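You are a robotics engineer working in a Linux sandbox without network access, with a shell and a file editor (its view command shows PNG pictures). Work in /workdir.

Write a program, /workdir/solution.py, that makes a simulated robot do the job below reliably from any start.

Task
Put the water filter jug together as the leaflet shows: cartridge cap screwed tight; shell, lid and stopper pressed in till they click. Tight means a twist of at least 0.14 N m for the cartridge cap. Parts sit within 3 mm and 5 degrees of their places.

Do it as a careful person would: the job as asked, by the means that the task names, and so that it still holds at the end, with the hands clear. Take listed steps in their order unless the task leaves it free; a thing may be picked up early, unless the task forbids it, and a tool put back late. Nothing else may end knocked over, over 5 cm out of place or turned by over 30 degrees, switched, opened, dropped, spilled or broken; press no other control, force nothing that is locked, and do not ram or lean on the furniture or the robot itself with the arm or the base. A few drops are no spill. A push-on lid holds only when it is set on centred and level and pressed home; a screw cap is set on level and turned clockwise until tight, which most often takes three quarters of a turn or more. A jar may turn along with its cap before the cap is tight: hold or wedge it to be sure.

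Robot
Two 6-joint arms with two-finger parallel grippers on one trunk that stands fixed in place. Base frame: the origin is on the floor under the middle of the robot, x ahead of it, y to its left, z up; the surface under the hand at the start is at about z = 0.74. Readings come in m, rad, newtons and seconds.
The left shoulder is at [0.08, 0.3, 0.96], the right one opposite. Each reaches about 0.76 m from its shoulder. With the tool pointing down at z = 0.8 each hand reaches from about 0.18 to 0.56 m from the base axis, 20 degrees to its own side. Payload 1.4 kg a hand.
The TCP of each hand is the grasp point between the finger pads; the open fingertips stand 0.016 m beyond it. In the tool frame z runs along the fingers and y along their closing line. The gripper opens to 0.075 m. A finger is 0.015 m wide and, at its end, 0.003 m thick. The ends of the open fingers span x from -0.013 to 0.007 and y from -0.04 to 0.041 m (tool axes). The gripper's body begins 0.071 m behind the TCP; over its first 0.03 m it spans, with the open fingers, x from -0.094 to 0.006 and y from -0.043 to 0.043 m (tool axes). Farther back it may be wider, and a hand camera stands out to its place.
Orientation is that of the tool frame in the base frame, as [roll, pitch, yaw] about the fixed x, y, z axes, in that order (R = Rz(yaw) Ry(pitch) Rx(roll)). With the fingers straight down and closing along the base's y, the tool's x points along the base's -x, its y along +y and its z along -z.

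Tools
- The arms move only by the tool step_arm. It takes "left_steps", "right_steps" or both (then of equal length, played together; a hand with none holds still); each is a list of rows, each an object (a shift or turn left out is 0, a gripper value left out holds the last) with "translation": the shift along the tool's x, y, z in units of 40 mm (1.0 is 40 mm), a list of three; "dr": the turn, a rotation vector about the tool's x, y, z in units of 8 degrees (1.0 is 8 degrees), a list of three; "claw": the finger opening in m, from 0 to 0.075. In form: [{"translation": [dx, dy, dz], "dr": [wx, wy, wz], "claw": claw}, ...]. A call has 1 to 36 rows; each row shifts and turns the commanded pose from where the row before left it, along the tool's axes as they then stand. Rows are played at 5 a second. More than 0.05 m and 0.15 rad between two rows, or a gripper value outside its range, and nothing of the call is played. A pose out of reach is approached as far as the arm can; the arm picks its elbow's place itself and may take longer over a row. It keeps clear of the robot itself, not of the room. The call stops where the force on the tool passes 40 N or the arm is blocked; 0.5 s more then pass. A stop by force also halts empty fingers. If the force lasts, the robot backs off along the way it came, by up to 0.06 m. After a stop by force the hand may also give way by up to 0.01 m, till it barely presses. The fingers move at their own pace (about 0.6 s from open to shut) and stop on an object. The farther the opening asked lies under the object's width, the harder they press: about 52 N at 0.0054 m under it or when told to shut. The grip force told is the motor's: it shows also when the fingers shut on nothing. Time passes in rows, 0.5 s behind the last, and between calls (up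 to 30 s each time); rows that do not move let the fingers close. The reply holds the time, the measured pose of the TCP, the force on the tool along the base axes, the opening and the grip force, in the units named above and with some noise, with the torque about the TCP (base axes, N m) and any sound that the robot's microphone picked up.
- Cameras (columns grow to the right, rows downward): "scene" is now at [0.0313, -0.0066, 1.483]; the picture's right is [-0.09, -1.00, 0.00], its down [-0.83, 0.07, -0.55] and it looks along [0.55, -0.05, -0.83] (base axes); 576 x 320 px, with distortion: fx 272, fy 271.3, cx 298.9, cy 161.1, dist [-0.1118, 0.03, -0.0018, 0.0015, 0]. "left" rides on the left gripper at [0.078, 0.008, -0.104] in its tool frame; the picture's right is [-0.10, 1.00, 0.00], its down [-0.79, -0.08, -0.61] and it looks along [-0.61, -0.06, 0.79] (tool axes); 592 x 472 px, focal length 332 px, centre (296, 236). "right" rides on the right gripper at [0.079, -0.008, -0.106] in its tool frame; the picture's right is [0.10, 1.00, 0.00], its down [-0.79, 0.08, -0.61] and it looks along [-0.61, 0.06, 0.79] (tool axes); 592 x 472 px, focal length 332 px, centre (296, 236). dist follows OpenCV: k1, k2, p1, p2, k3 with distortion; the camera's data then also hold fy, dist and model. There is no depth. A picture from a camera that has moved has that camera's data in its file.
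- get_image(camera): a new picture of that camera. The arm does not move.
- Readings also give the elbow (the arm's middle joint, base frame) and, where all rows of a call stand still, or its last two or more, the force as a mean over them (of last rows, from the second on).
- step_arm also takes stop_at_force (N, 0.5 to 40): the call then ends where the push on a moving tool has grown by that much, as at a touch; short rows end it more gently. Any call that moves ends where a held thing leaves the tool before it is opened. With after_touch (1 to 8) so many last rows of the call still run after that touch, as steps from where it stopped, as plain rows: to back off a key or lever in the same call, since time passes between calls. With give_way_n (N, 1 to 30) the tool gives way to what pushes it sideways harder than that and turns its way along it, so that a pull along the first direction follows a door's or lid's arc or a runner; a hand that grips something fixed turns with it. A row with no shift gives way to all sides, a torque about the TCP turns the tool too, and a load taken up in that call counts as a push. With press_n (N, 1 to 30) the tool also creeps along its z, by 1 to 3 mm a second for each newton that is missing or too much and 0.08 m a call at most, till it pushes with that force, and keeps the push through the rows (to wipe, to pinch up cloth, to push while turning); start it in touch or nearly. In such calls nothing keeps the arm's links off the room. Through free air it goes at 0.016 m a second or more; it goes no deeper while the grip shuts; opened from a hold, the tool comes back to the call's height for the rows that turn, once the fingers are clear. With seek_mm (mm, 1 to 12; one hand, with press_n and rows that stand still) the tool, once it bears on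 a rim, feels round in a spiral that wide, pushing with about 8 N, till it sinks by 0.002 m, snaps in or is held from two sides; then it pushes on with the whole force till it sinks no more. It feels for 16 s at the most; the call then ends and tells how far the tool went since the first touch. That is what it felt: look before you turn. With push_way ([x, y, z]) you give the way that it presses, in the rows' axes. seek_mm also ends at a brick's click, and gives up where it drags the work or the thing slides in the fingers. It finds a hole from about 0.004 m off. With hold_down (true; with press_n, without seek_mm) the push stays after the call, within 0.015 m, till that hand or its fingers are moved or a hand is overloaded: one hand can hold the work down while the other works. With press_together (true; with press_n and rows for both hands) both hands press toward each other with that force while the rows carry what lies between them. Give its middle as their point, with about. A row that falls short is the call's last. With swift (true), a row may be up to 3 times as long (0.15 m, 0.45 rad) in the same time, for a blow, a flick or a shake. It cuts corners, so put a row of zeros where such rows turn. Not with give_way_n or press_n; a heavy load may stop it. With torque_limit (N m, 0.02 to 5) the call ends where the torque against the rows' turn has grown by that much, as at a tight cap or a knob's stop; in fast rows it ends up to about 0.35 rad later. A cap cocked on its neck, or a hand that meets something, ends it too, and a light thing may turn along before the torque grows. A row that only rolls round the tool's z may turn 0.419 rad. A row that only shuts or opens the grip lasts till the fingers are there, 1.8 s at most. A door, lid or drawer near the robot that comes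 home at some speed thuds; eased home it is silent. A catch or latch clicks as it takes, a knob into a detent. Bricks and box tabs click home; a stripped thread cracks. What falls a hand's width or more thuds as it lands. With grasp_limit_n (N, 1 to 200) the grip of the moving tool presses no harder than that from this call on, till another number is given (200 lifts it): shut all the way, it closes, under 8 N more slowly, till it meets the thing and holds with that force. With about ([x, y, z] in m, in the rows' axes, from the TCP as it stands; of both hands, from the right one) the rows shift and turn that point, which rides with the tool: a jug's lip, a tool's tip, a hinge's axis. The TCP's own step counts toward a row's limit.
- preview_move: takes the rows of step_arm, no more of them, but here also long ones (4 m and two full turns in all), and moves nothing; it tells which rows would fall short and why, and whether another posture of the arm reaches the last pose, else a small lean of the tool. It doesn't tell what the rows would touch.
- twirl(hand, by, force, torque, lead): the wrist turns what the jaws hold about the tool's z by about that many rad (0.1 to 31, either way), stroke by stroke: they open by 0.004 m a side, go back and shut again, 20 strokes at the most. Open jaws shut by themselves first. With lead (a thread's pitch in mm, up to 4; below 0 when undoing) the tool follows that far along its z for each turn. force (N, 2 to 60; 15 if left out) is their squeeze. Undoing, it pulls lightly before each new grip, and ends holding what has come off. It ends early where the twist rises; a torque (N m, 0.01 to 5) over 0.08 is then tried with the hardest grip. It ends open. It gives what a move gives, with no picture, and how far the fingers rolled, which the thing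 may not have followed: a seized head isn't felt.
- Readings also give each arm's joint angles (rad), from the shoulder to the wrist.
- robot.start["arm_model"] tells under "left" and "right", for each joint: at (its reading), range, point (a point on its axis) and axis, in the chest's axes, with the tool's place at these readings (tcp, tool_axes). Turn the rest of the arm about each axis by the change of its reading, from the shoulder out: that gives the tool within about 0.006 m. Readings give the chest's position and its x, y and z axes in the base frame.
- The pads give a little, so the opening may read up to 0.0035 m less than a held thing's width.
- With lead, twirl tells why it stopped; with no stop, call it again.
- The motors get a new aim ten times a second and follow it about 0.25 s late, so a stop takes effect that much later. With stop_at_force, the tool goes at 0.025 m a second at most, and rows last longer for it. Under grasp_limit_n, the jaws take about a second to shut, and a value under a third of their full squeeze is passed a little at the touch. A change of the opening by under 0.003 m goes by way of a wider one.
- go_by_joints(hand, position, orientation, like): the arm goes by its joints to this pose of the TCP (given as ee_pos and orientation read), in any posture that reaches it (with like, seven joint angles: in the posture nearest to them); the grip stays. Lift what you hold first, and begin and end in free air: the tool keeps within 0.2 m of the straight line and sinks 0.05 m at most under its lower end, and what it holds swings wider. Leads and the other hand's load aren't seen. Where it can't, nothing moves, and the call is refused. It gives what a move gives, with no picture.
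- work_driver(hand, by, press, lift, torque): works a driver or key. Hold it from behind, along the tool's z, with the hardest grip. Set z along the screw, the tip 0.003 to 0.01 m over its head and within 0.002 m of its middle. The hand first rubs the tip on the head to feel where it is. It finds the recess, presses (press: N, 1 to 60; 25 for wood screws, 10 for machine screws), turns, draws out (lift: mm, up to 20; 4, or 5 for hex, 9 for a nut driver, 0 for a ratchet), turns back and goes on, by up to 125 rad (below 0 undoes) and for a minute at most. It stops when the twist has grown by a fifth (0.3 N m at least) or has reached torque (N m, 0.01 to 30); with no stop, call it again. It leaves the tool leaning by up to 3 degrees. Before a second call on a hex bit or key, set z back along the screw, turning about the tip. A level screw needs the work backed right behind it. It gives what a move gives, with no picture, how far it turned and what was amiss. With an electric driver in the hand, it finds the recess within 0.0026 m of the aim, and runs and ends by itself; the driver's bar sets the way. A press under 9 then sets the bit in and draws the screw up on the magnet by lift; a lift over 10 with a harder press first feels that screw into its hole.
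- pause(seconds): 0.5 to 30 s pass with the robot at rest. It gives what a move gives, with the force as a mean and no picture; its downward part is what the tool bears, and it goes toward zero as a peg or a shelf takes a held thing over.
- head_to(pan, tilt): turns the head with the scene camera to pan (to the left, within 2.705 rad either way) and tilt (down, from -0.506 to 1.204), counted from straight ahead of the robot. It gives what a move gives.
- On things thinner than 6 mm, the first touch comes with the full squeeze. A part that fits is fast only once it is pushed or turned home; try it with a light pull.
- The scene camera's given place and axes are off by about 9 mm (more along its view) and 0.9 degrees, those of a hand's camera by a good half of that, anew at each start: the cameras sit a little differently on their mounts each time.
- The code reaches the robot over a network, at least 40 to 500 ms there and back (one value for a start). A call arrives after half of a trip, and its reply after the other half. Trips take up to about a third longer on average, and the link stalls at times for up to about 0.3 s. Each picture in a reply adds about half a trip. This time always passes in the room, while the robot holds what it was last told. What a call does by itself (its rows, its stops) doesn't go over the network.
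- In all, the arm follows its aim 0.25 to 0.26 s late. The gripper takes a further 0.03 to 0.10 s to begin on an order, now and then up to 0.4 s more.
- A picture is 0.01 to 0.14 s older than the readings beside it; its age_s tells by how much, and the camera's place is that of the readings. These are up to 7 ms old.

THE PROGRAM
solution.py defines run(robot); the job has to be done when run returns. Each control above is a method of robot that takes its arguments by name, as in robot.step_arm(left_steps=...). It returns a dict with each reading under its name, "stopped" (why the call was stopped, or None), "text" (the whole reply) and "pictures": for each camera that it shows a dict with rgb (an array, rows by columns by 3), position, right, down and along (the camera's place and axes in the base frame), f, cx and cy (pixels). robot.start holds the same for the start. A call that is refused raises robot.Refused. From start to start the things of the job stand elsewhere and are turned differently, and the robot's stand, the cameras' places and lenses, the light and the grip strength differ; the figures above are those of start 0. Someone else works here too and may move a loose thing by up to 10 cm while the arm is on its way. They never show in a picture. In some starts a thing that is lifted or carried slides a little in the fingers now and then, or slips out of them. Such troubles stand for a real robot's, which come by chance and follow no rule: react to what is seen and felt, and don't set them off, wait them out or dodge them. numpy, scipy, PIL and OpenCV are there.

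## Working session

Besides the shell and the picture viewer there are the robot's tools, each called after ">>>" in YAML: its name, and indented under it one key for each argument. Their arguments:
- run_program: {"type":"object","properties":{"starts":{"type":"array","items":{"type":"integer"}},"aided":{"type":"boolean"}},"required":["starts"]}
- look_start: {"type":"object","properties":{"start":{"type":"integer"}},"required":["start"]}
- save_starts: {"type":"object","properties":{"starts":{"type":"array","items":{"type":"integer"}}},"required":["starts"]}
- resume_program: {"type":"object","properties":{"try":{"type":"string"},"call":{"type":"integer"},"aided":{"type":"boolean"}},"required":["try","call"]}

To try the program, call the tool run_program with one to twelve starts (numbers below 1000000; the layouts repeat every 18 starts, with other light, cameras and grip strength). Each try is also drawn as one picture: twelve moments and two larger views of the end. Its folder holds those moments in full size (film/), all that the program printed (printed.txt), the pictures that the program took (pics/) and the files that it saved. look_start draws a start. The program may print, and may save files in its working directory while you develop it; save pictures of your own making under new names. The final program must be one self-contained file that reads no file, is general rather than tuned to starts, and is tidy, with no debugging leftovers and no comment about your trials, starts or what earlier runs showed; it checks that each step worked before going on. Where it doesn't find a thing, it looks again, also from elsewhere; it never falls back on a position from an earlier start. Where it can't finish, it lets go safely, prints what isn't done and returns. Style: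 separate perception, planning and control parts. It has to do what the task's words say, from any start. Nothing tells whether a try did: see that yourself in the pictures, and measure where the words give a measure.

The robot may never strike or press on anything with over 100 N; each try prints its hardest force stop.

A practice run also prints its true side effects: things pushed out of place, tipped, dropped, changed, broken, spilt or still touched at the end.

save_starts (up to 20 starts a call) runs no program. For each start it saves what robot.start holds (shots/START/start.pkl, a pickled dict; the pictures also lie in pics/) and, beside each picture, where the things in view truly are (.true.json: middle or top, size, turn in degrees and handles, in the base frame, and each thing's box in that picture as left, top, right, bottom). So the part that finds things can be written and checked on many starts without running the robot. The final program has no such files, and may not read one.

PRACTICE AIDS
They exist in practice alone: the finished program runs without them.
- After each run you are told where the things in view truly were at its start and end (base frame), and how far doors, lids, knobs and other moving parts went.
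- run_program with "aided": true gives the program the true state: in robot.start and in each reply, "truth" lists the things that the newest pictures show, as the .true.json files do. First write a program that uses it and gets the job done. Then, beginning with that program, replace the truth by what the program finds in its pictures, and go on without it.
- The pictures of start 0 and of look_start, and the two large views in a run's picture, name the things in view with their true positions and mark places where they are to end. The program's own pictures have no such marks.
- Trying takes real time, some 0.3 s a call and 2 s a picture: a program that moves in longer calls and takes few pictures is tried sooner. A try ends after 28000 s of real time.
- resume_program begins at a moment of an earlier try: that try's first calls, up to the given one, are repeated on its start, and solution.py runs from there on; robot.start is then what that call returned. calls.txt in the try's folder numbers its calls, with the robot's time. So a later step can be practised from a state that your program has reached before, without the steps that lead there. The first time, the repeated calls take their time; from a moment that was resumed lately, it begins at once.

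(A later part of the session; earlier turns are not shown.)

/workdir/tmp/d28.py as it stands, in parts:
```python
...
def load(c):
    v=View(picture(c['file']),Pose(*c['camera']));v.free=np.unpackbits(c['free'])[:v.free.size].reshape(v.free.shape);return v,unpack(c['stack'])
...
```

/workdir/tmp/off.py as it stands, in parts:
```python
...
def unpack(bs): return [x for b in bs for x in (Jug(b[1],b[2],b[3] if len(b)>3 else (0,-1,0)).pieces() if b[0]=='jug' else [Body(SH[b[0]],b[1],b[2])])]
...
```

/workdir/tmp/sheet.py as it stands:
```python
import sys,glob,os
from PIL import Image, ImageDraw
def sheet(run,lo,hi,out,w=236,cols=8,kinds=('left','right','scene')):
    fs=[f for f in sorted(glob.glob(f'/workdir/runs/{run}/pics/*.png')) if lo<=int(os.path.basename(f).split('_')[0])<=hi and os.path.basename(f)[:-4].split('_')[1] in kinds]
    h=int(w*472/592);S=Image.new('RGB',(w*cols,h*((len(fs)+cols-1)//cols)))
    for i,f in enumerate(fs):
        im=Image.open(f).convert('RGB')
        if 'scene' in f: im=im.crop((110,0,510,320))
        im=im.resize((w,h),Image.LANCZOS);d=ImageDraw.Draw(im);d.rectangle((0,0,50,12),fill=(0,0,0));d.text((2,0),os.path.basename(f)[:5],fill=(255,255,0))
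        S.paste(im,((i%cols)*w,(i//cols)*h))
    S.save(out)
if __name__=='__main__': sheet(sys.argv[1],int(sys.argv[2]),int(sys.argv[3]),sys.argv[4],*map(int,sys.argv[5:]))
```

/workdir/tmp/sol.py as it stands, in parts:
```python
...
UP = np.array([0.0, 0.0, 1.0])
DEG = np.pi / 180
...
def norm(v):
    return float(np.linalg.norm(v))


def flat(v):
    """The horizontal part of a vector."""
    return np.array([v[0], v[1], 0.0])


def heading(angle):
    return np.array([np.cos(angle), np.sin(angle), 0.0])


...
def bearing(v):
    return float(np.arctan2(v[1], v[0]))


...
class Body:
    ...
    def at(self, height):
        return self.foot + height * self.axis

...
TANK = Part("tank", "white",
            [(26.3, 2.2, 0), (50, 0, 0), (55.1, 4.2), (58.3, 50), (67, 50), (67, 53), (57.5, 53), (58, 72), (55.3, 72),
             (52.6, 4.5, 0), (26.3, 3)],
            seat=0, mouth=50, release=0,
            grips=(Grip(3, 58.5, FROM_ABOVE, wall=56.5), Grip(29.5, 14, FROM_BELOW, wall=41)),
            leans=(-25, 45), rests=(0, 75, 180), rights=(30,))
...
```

View /workdir/tmp/o.png

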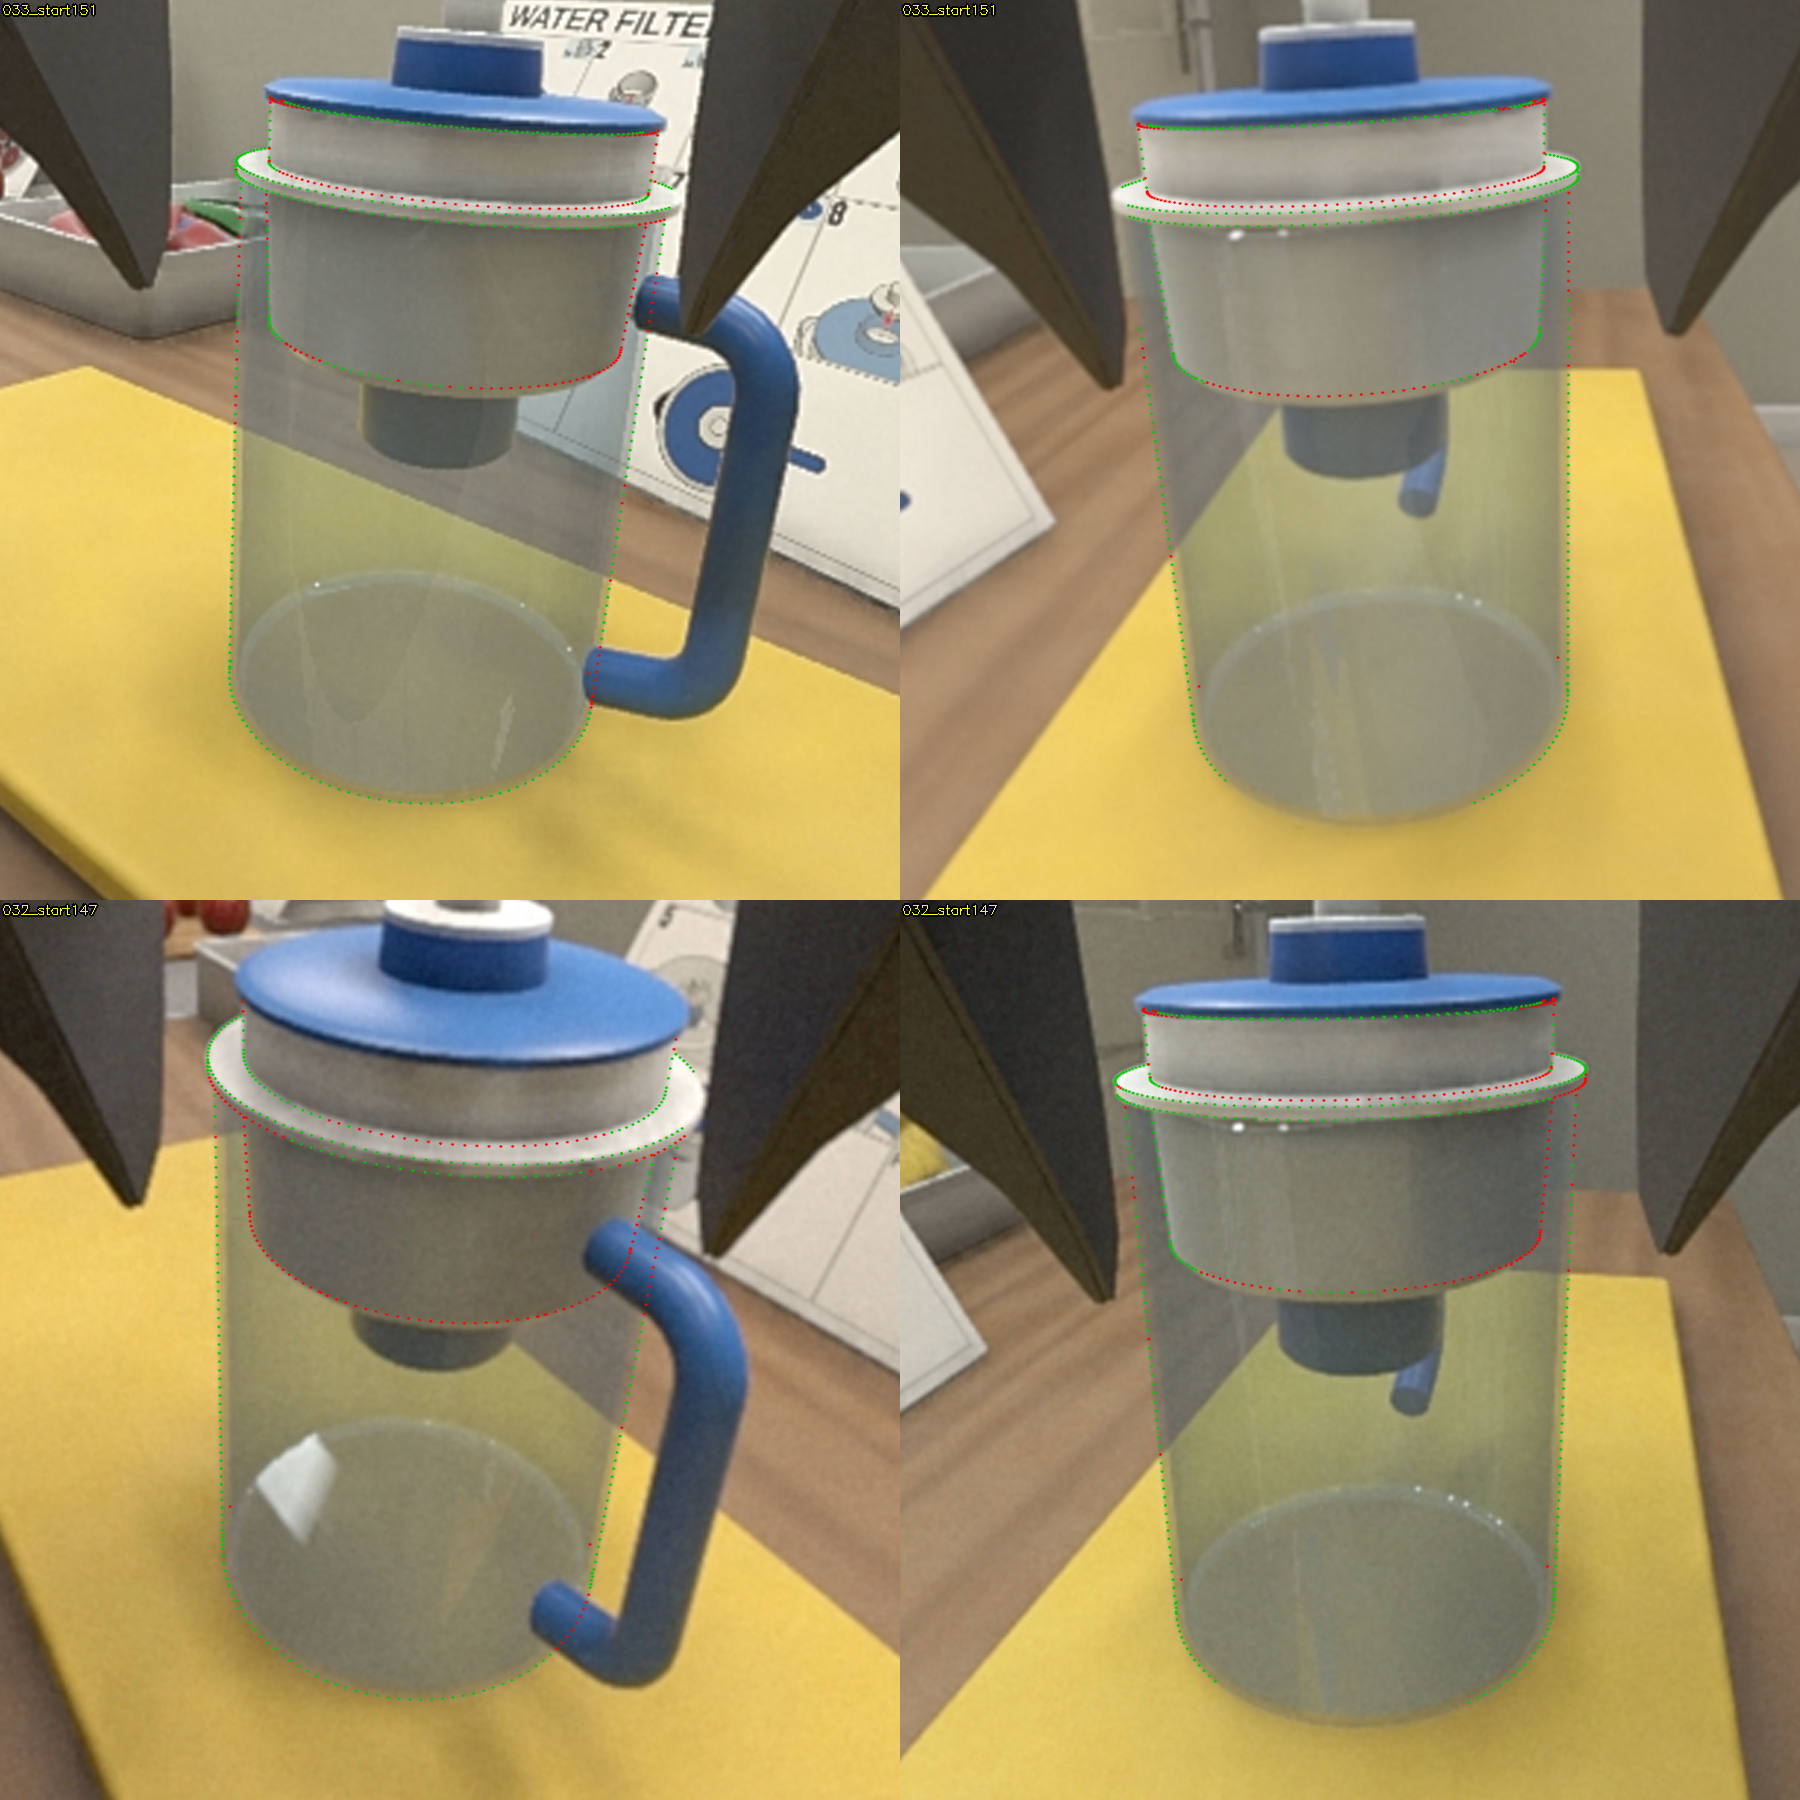

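```bash
cd /workdir; cat > tmp/o3.py <<'E'
from off import *
np.set_printoptions(precision=2)
out=pickle.load(open('/workdir/tmp/offsets2.pkl','rb'))
pairs=[];cur=[]
for r in out:
    if min(r['m'])<=.33: continue
    jug=unpack(r['jug'])[0];tank=unpack(r['tank'])[0];o=flat(tank.at(TANK.mouth)-jug.top)
    n=heading(bearing(unpack(r['others'])[0].foot-r['camera'][1])+np.pi/2)
    if cur and cur[0][2]['run']!=r['run']: cur=[]
    cur.append((n,o@n,r))
    if len(cur)==2:
        m=np.linalg.lstsq([c[0] for c in cur],[c[1] for c in cur],rcond=.3)[0]*1000
        h=heading(r['yaw']*DEG);B=np.c_[h,np.cross(UP,h)]
        pairs.append((r['run'],len(r['others']),m@B,r['true']@B,np.degrees(np.arccos(abs(cur[0][0]@cur[1][0])))));cur=[]
M=np.array([p[2] for p in pairs]);T=np.array([p[3] for p in pairs]);E=T-M
print(len(E),'mean',E.mean(0),'sd',E.std(0),'max',np.abs(E-E.mean(0)).max(0))
print('fit h',np.linalg.lstsq(np.c_[M,np.ones(len(M))],T,rcond=None)[0].T)
print('largest measured',[ (m.round(1).tolist(),t.round(1).tolist()) for m,t in zip(M,T) if norm(m)>2.9])
for p,e in zip(pairs,E):
    if norm(e-E.mean(0))>1.2: print(p[0],p[1],p[2],p[3],round(p[4]))
import itertools
for run,g in itertools.groupby(pairs,key=lambda p:p[0]):
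    print(run[-3:],' '.join(f"{'LS'[p[1]-3]}{norm(p[2]+[.5,0]):.1f}" for p in g),end=' | ')
E
cd tmp; python o3.py; cd ..; echo; for r in 022 029 032 033; do python rep.py $r; done | grep centre | sed -E 's/^([0-9]+).*(snap|click)[^;]*; (centre.*)$/\1 \3/' | cut -c1-150 | grep -i "pop\|:"
```

```text
156 mean [0.34 0.05] sd [0.51 0.45] max [1.24 1.28]
fit h [[ 1.02 -0.03  0.33]
 [-0.03  0.99  0.07]]
largest measured [([2.1, 2.4], [3.0, 2.4]), ([2.1, 2.1], [2.2, 2.1]), ([2.2, 2.1], [2.5, 2.6]), ([2.0, 2.5], [1.2, 2.4]), ([-0.2, 3.2], [0.4, 3.6]), ([1.5, 3.1], [2.5, 2.6]), ([-1.1, -3.8], [-0.5, -3.0]), ([3.6, -0.3], [3.5, -0.8]), ([1.0, 2.9], [1.4, 2.8]), ([0.7, -3.4], [1.7, -2.8]), ([-0.1, 3.4], [-0.6, 3.6]), ([-0.0, 3.1], [0.4, 3.6]), ([2.8, -1.5], [2.6, -2.2]), ([0.3, 3.0], [0.4, 3.1])]
022_start112 3 [-0.06  0.39] [1.46 0.78] 59
022_start113 3 [-0.81  2.73] [0.31 3.72] 86
029_start130 3 [-0.32 -0.28] [ 0.52 -1.39] 60
029_start132 3 [-0.07 -0.59] [ 1.5 -0. ] 72
033_start155 3 [1.18 1.01] [ 1.51 -0.22] 69
112 L1.4 L0.6 S0.8 | 113 L2.7 L1.4 S1.4 | 114 L3.6 L1.9 S2.2 | 115 L1.4 L0.3 L0.8 S1.3 | 116 L3.1 L0.1 S0.4 | 117 L0.7 S0.5 | 118 L2.9 L0.1 S0.7 | 119 L2.6 L1.2 L3.4 L2.1 S1.9 | 120 L2.8 L0.5 S0.6 | 121 L1.8 L0.9 S2.1 S1.3 | 122 L3.4 L1.4 S2.0 | 123 L3.6 L1.1 S1.2 | 124 L0.8 L1.0 S1.8 | 125 L2.2 L2.1 L1.1 S0.9 | 126 L0.2 S0.2 | 127 L3.2 L0.7 S0.9 | 128 L2.0 L1.1 S1.2 | 129 L2.4 L2.4 L0.8 S1.3 | 130 L3.7 L0.3 S1.0 | 131 L2.5 L1.2 S0.4 | 132 L3.8 L0.7 S1.2 | 133 L1.5 L0.6 S0.6 | 134 L3.2 L1.5 S1.7 | 135 L3.2 L1.2 S1.1 | 136 L0.9 S1.4 S0.6 | 137 L4.1 L2.3 L1.1 S1.2 | 138 L1.6 L0.4 S1.1 | 139 L1.3 S0.7 | 140 L3.3 L0.4 S0.4 | 141 L0.9 L0.7 S1.3 | 142 L0.5 S0.9 | 143 L3.6 L2.4 L2.3 L1.8 S2.1 | 144 L0.0 S0.6 | 145 L3.4 L1.5 S2.4 | 146 L2.1 L0.5 S0.4 | 147 L3.2 L2.1 L1.8 S2.0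 | 148 L2.8 L2.4 L1.8 L2.0 S2.1 | 149 L1.6 L0.4 S1.0 | 150 L0.7 S0.7 | 151 L2.1 L1.1 S1.8 | 152 L2.1 L1.1 S1.8 | 153 L1.3 L0.5 S0.7 | 154 L3.1 L2.6 L2.0 L1.5 S1.8 | 155 L3.7 L1.5 L1.7 L2.0 S1.2 | 156 L2.8 L0.2 S0.3 | 157 L3.1 L1.0 S1.8 | 158 L3.1 L0.1 S0.6 | 174 L3.2 L1.5 S2.3 S2.3 S0.7 | 
174 centre[1.3, -2.0]; centre[1.3, -2.0]; pop; snap
```

```bash
cd /workdir; grep -n "def look" -A14 src/60_control.py; grep -n "def calibrate" -A16 src/60_control.py; cat runs/034_start206/pics/004_left.json; for n in 204 203 202 206; do python tmp/sheet.py 034_start$n 26 999 tmp/s$n.png 140 14; done
```

```text
201:    def look(self):
202-        """A view from the hand's camera, and the tool's pose that goes with it."""
203-        picture = self.link.picture(self.hand)
204-        tool = camera_of(picture) @ self.stated_mount.inverse()
205-        view = View(picture, tool @ self.mount)
206-        view.cover_gripper(tool, self.opening)
207-        return view, tool
208-
209-
192:    def calibrate(self):
193-        shots = []
194-        for opening in (0.035, MAX_OPENING):
195-            self.grip(opening)
196-            shots.append((self.link.picture(self.hand), self.opening))
197-        self.stated_mount = self.pose.inverse() @ camera_of(shots[-1][0])
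198-        match, self.mount = calibrate_mount(shots, self.stated_mount)
199-        return match
200-
201-    def look(self):
202-        """A view from the hand's camera, and the tool's pose that goes with it."""
203-        picture = self.link.picture(self.hand)
204-        tool = camera_of(picture) @ self.stated_mount.inverse()
205-        view = View(picture, tool @ self.mount)
206-        view.cover_gripper(tool, self.opening)
207-        return view, tool
208-
{"position": [0.3154, 0.3073, 0.998], "right": [0.1026, 0.9947, 0.0076], "down": [0.8, -0.0871, 0.5937], "along": [0.5912, -0.0549, -0.8046], "f": 331.6, "cx": 296.0, "cy": 236.0, "age_s": 0.109}
```

View /workdir/tmp/s204.png

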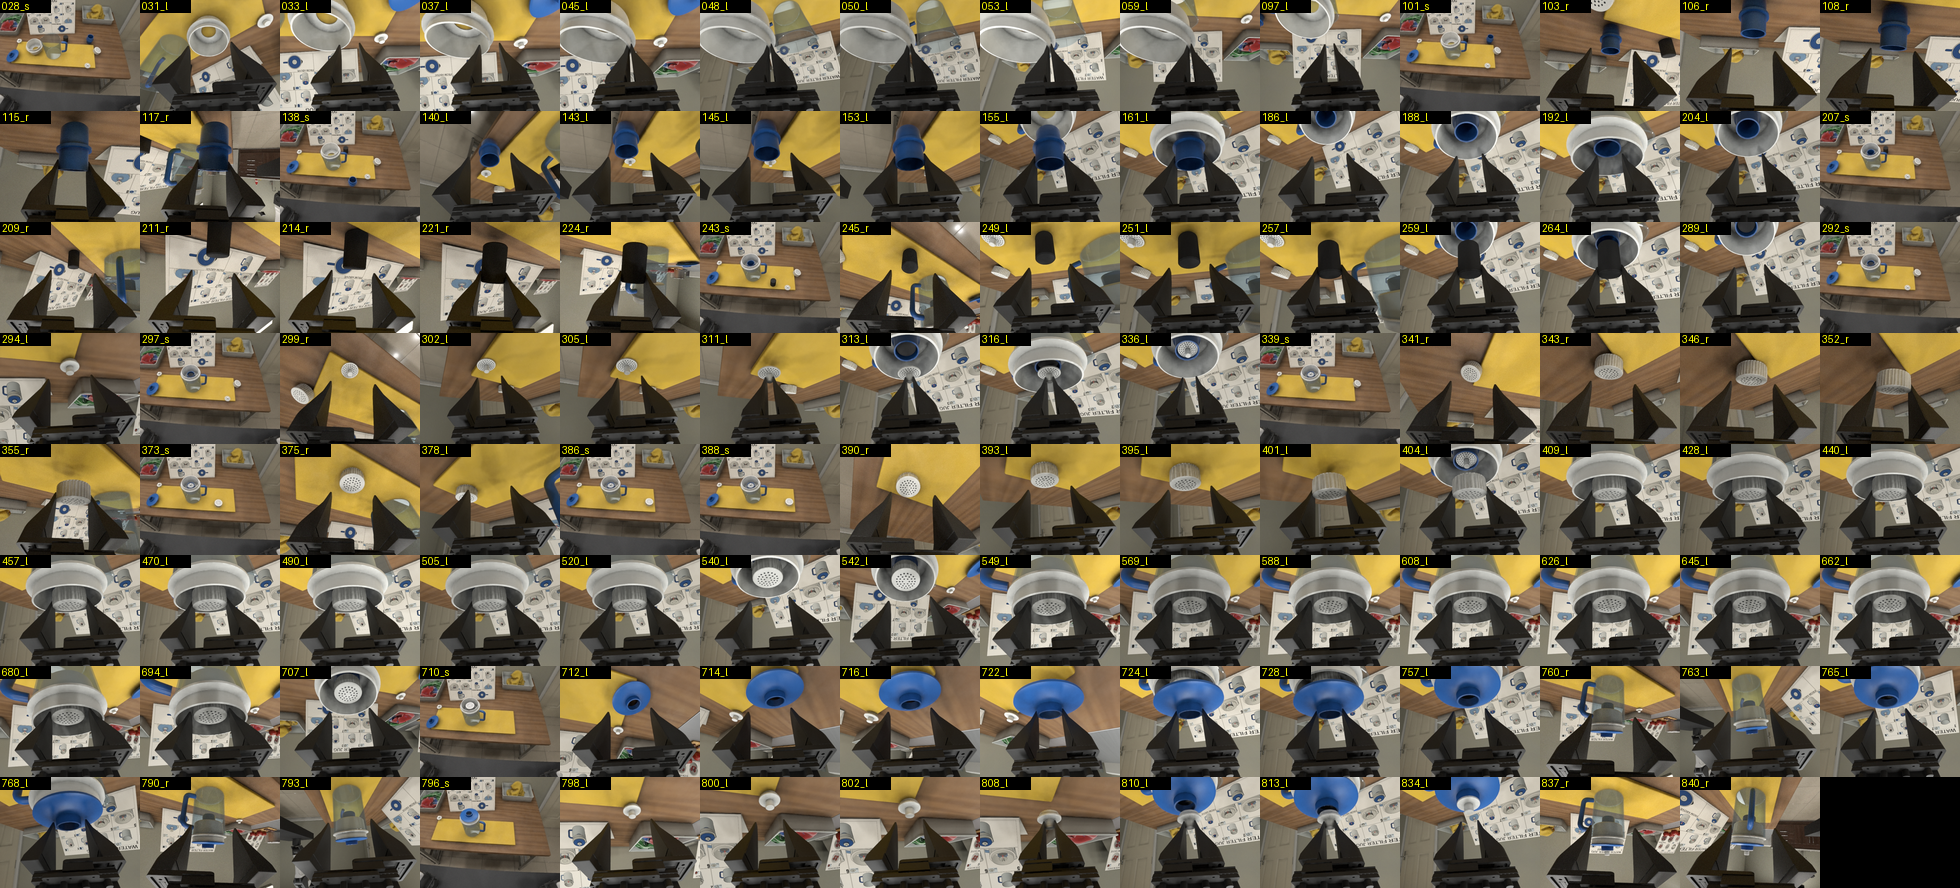

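View /workdir/tmp/s203.png

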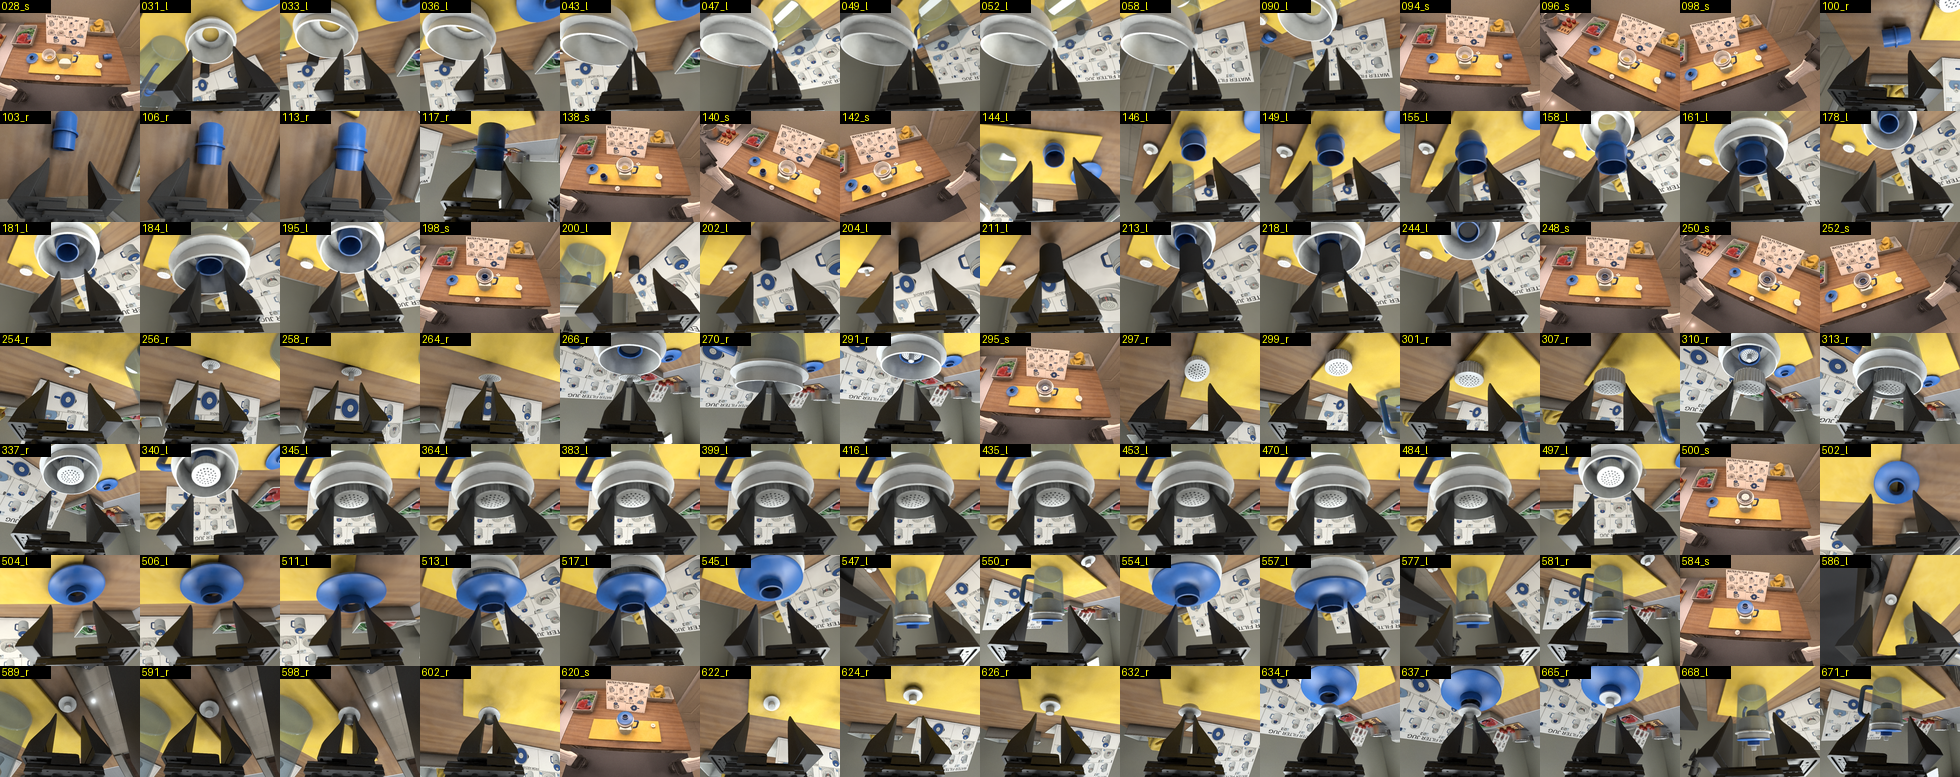

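View /workdir/tmp/s202.png

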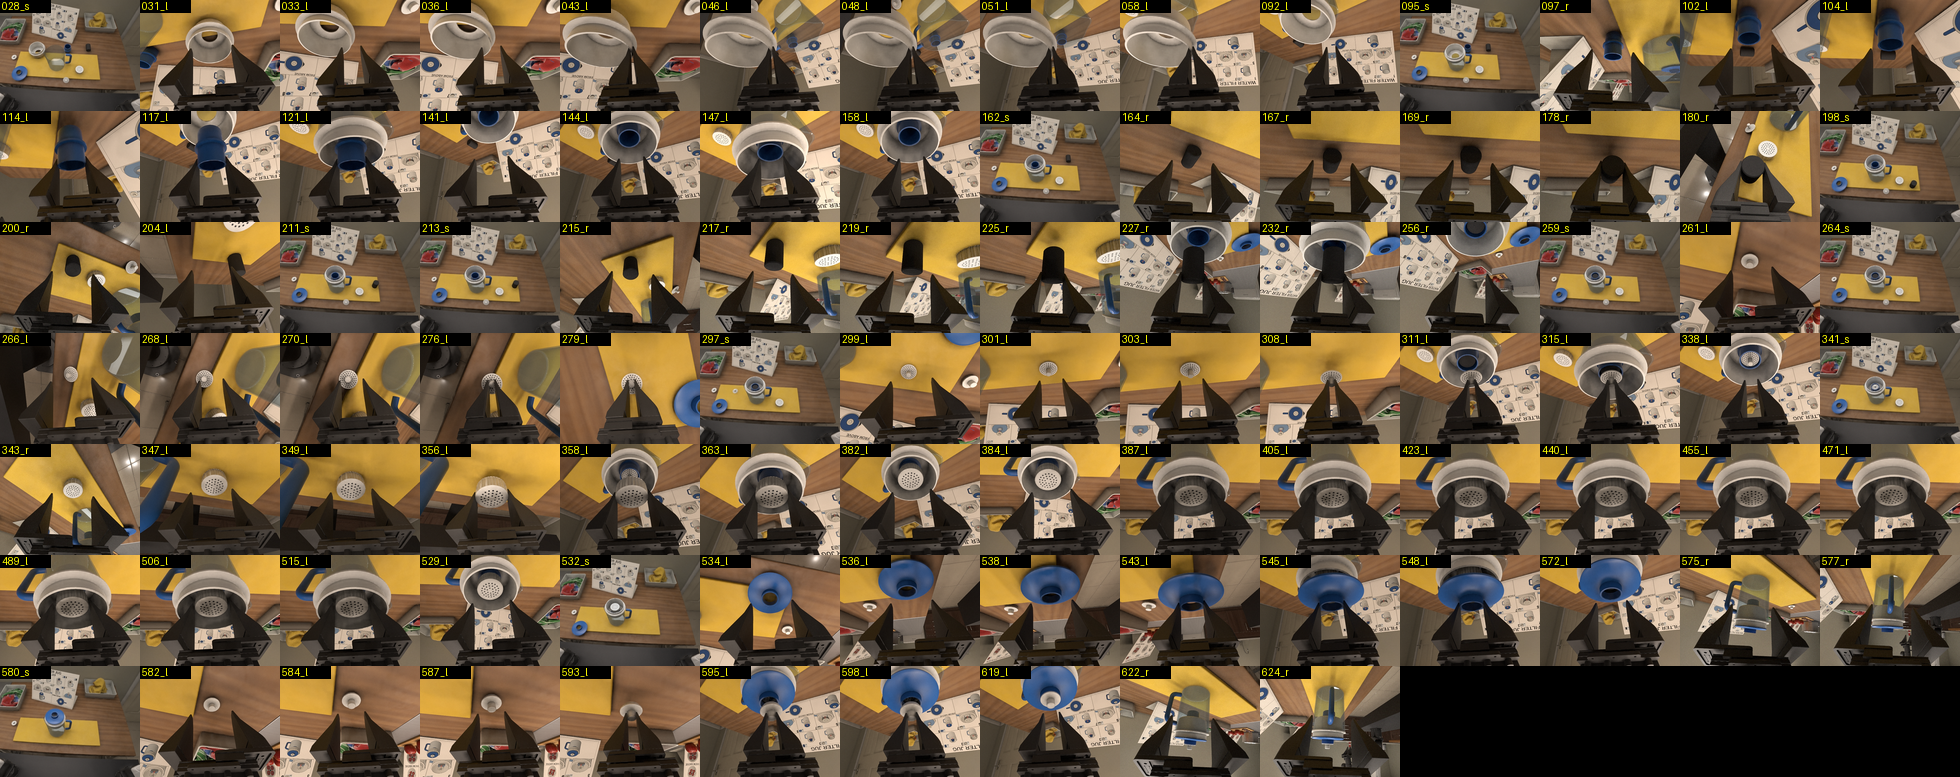

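```bash
cd /workdir; for n in 200 201 206 208 209 210 211; do python tmp/sheet.py 034_start$n 26 999 tmp/s$n.png 124 16; done; python - <<'E'
from PIL import Image
import numpy as np
for name,ns in (('A',(200,201,206)),('B',(208,209)),('C',(210,211))):
    Image.fromarray(np.vstack([np.pad(np.array(Image.open(f'/workdir/tmp/s{n}.png')),((0,8),(0,0),(0,0)),constant_values=255) for n in ns])).save(f'/workdir/tmp/s{name}.png')
E
```

```text
(no output)
```

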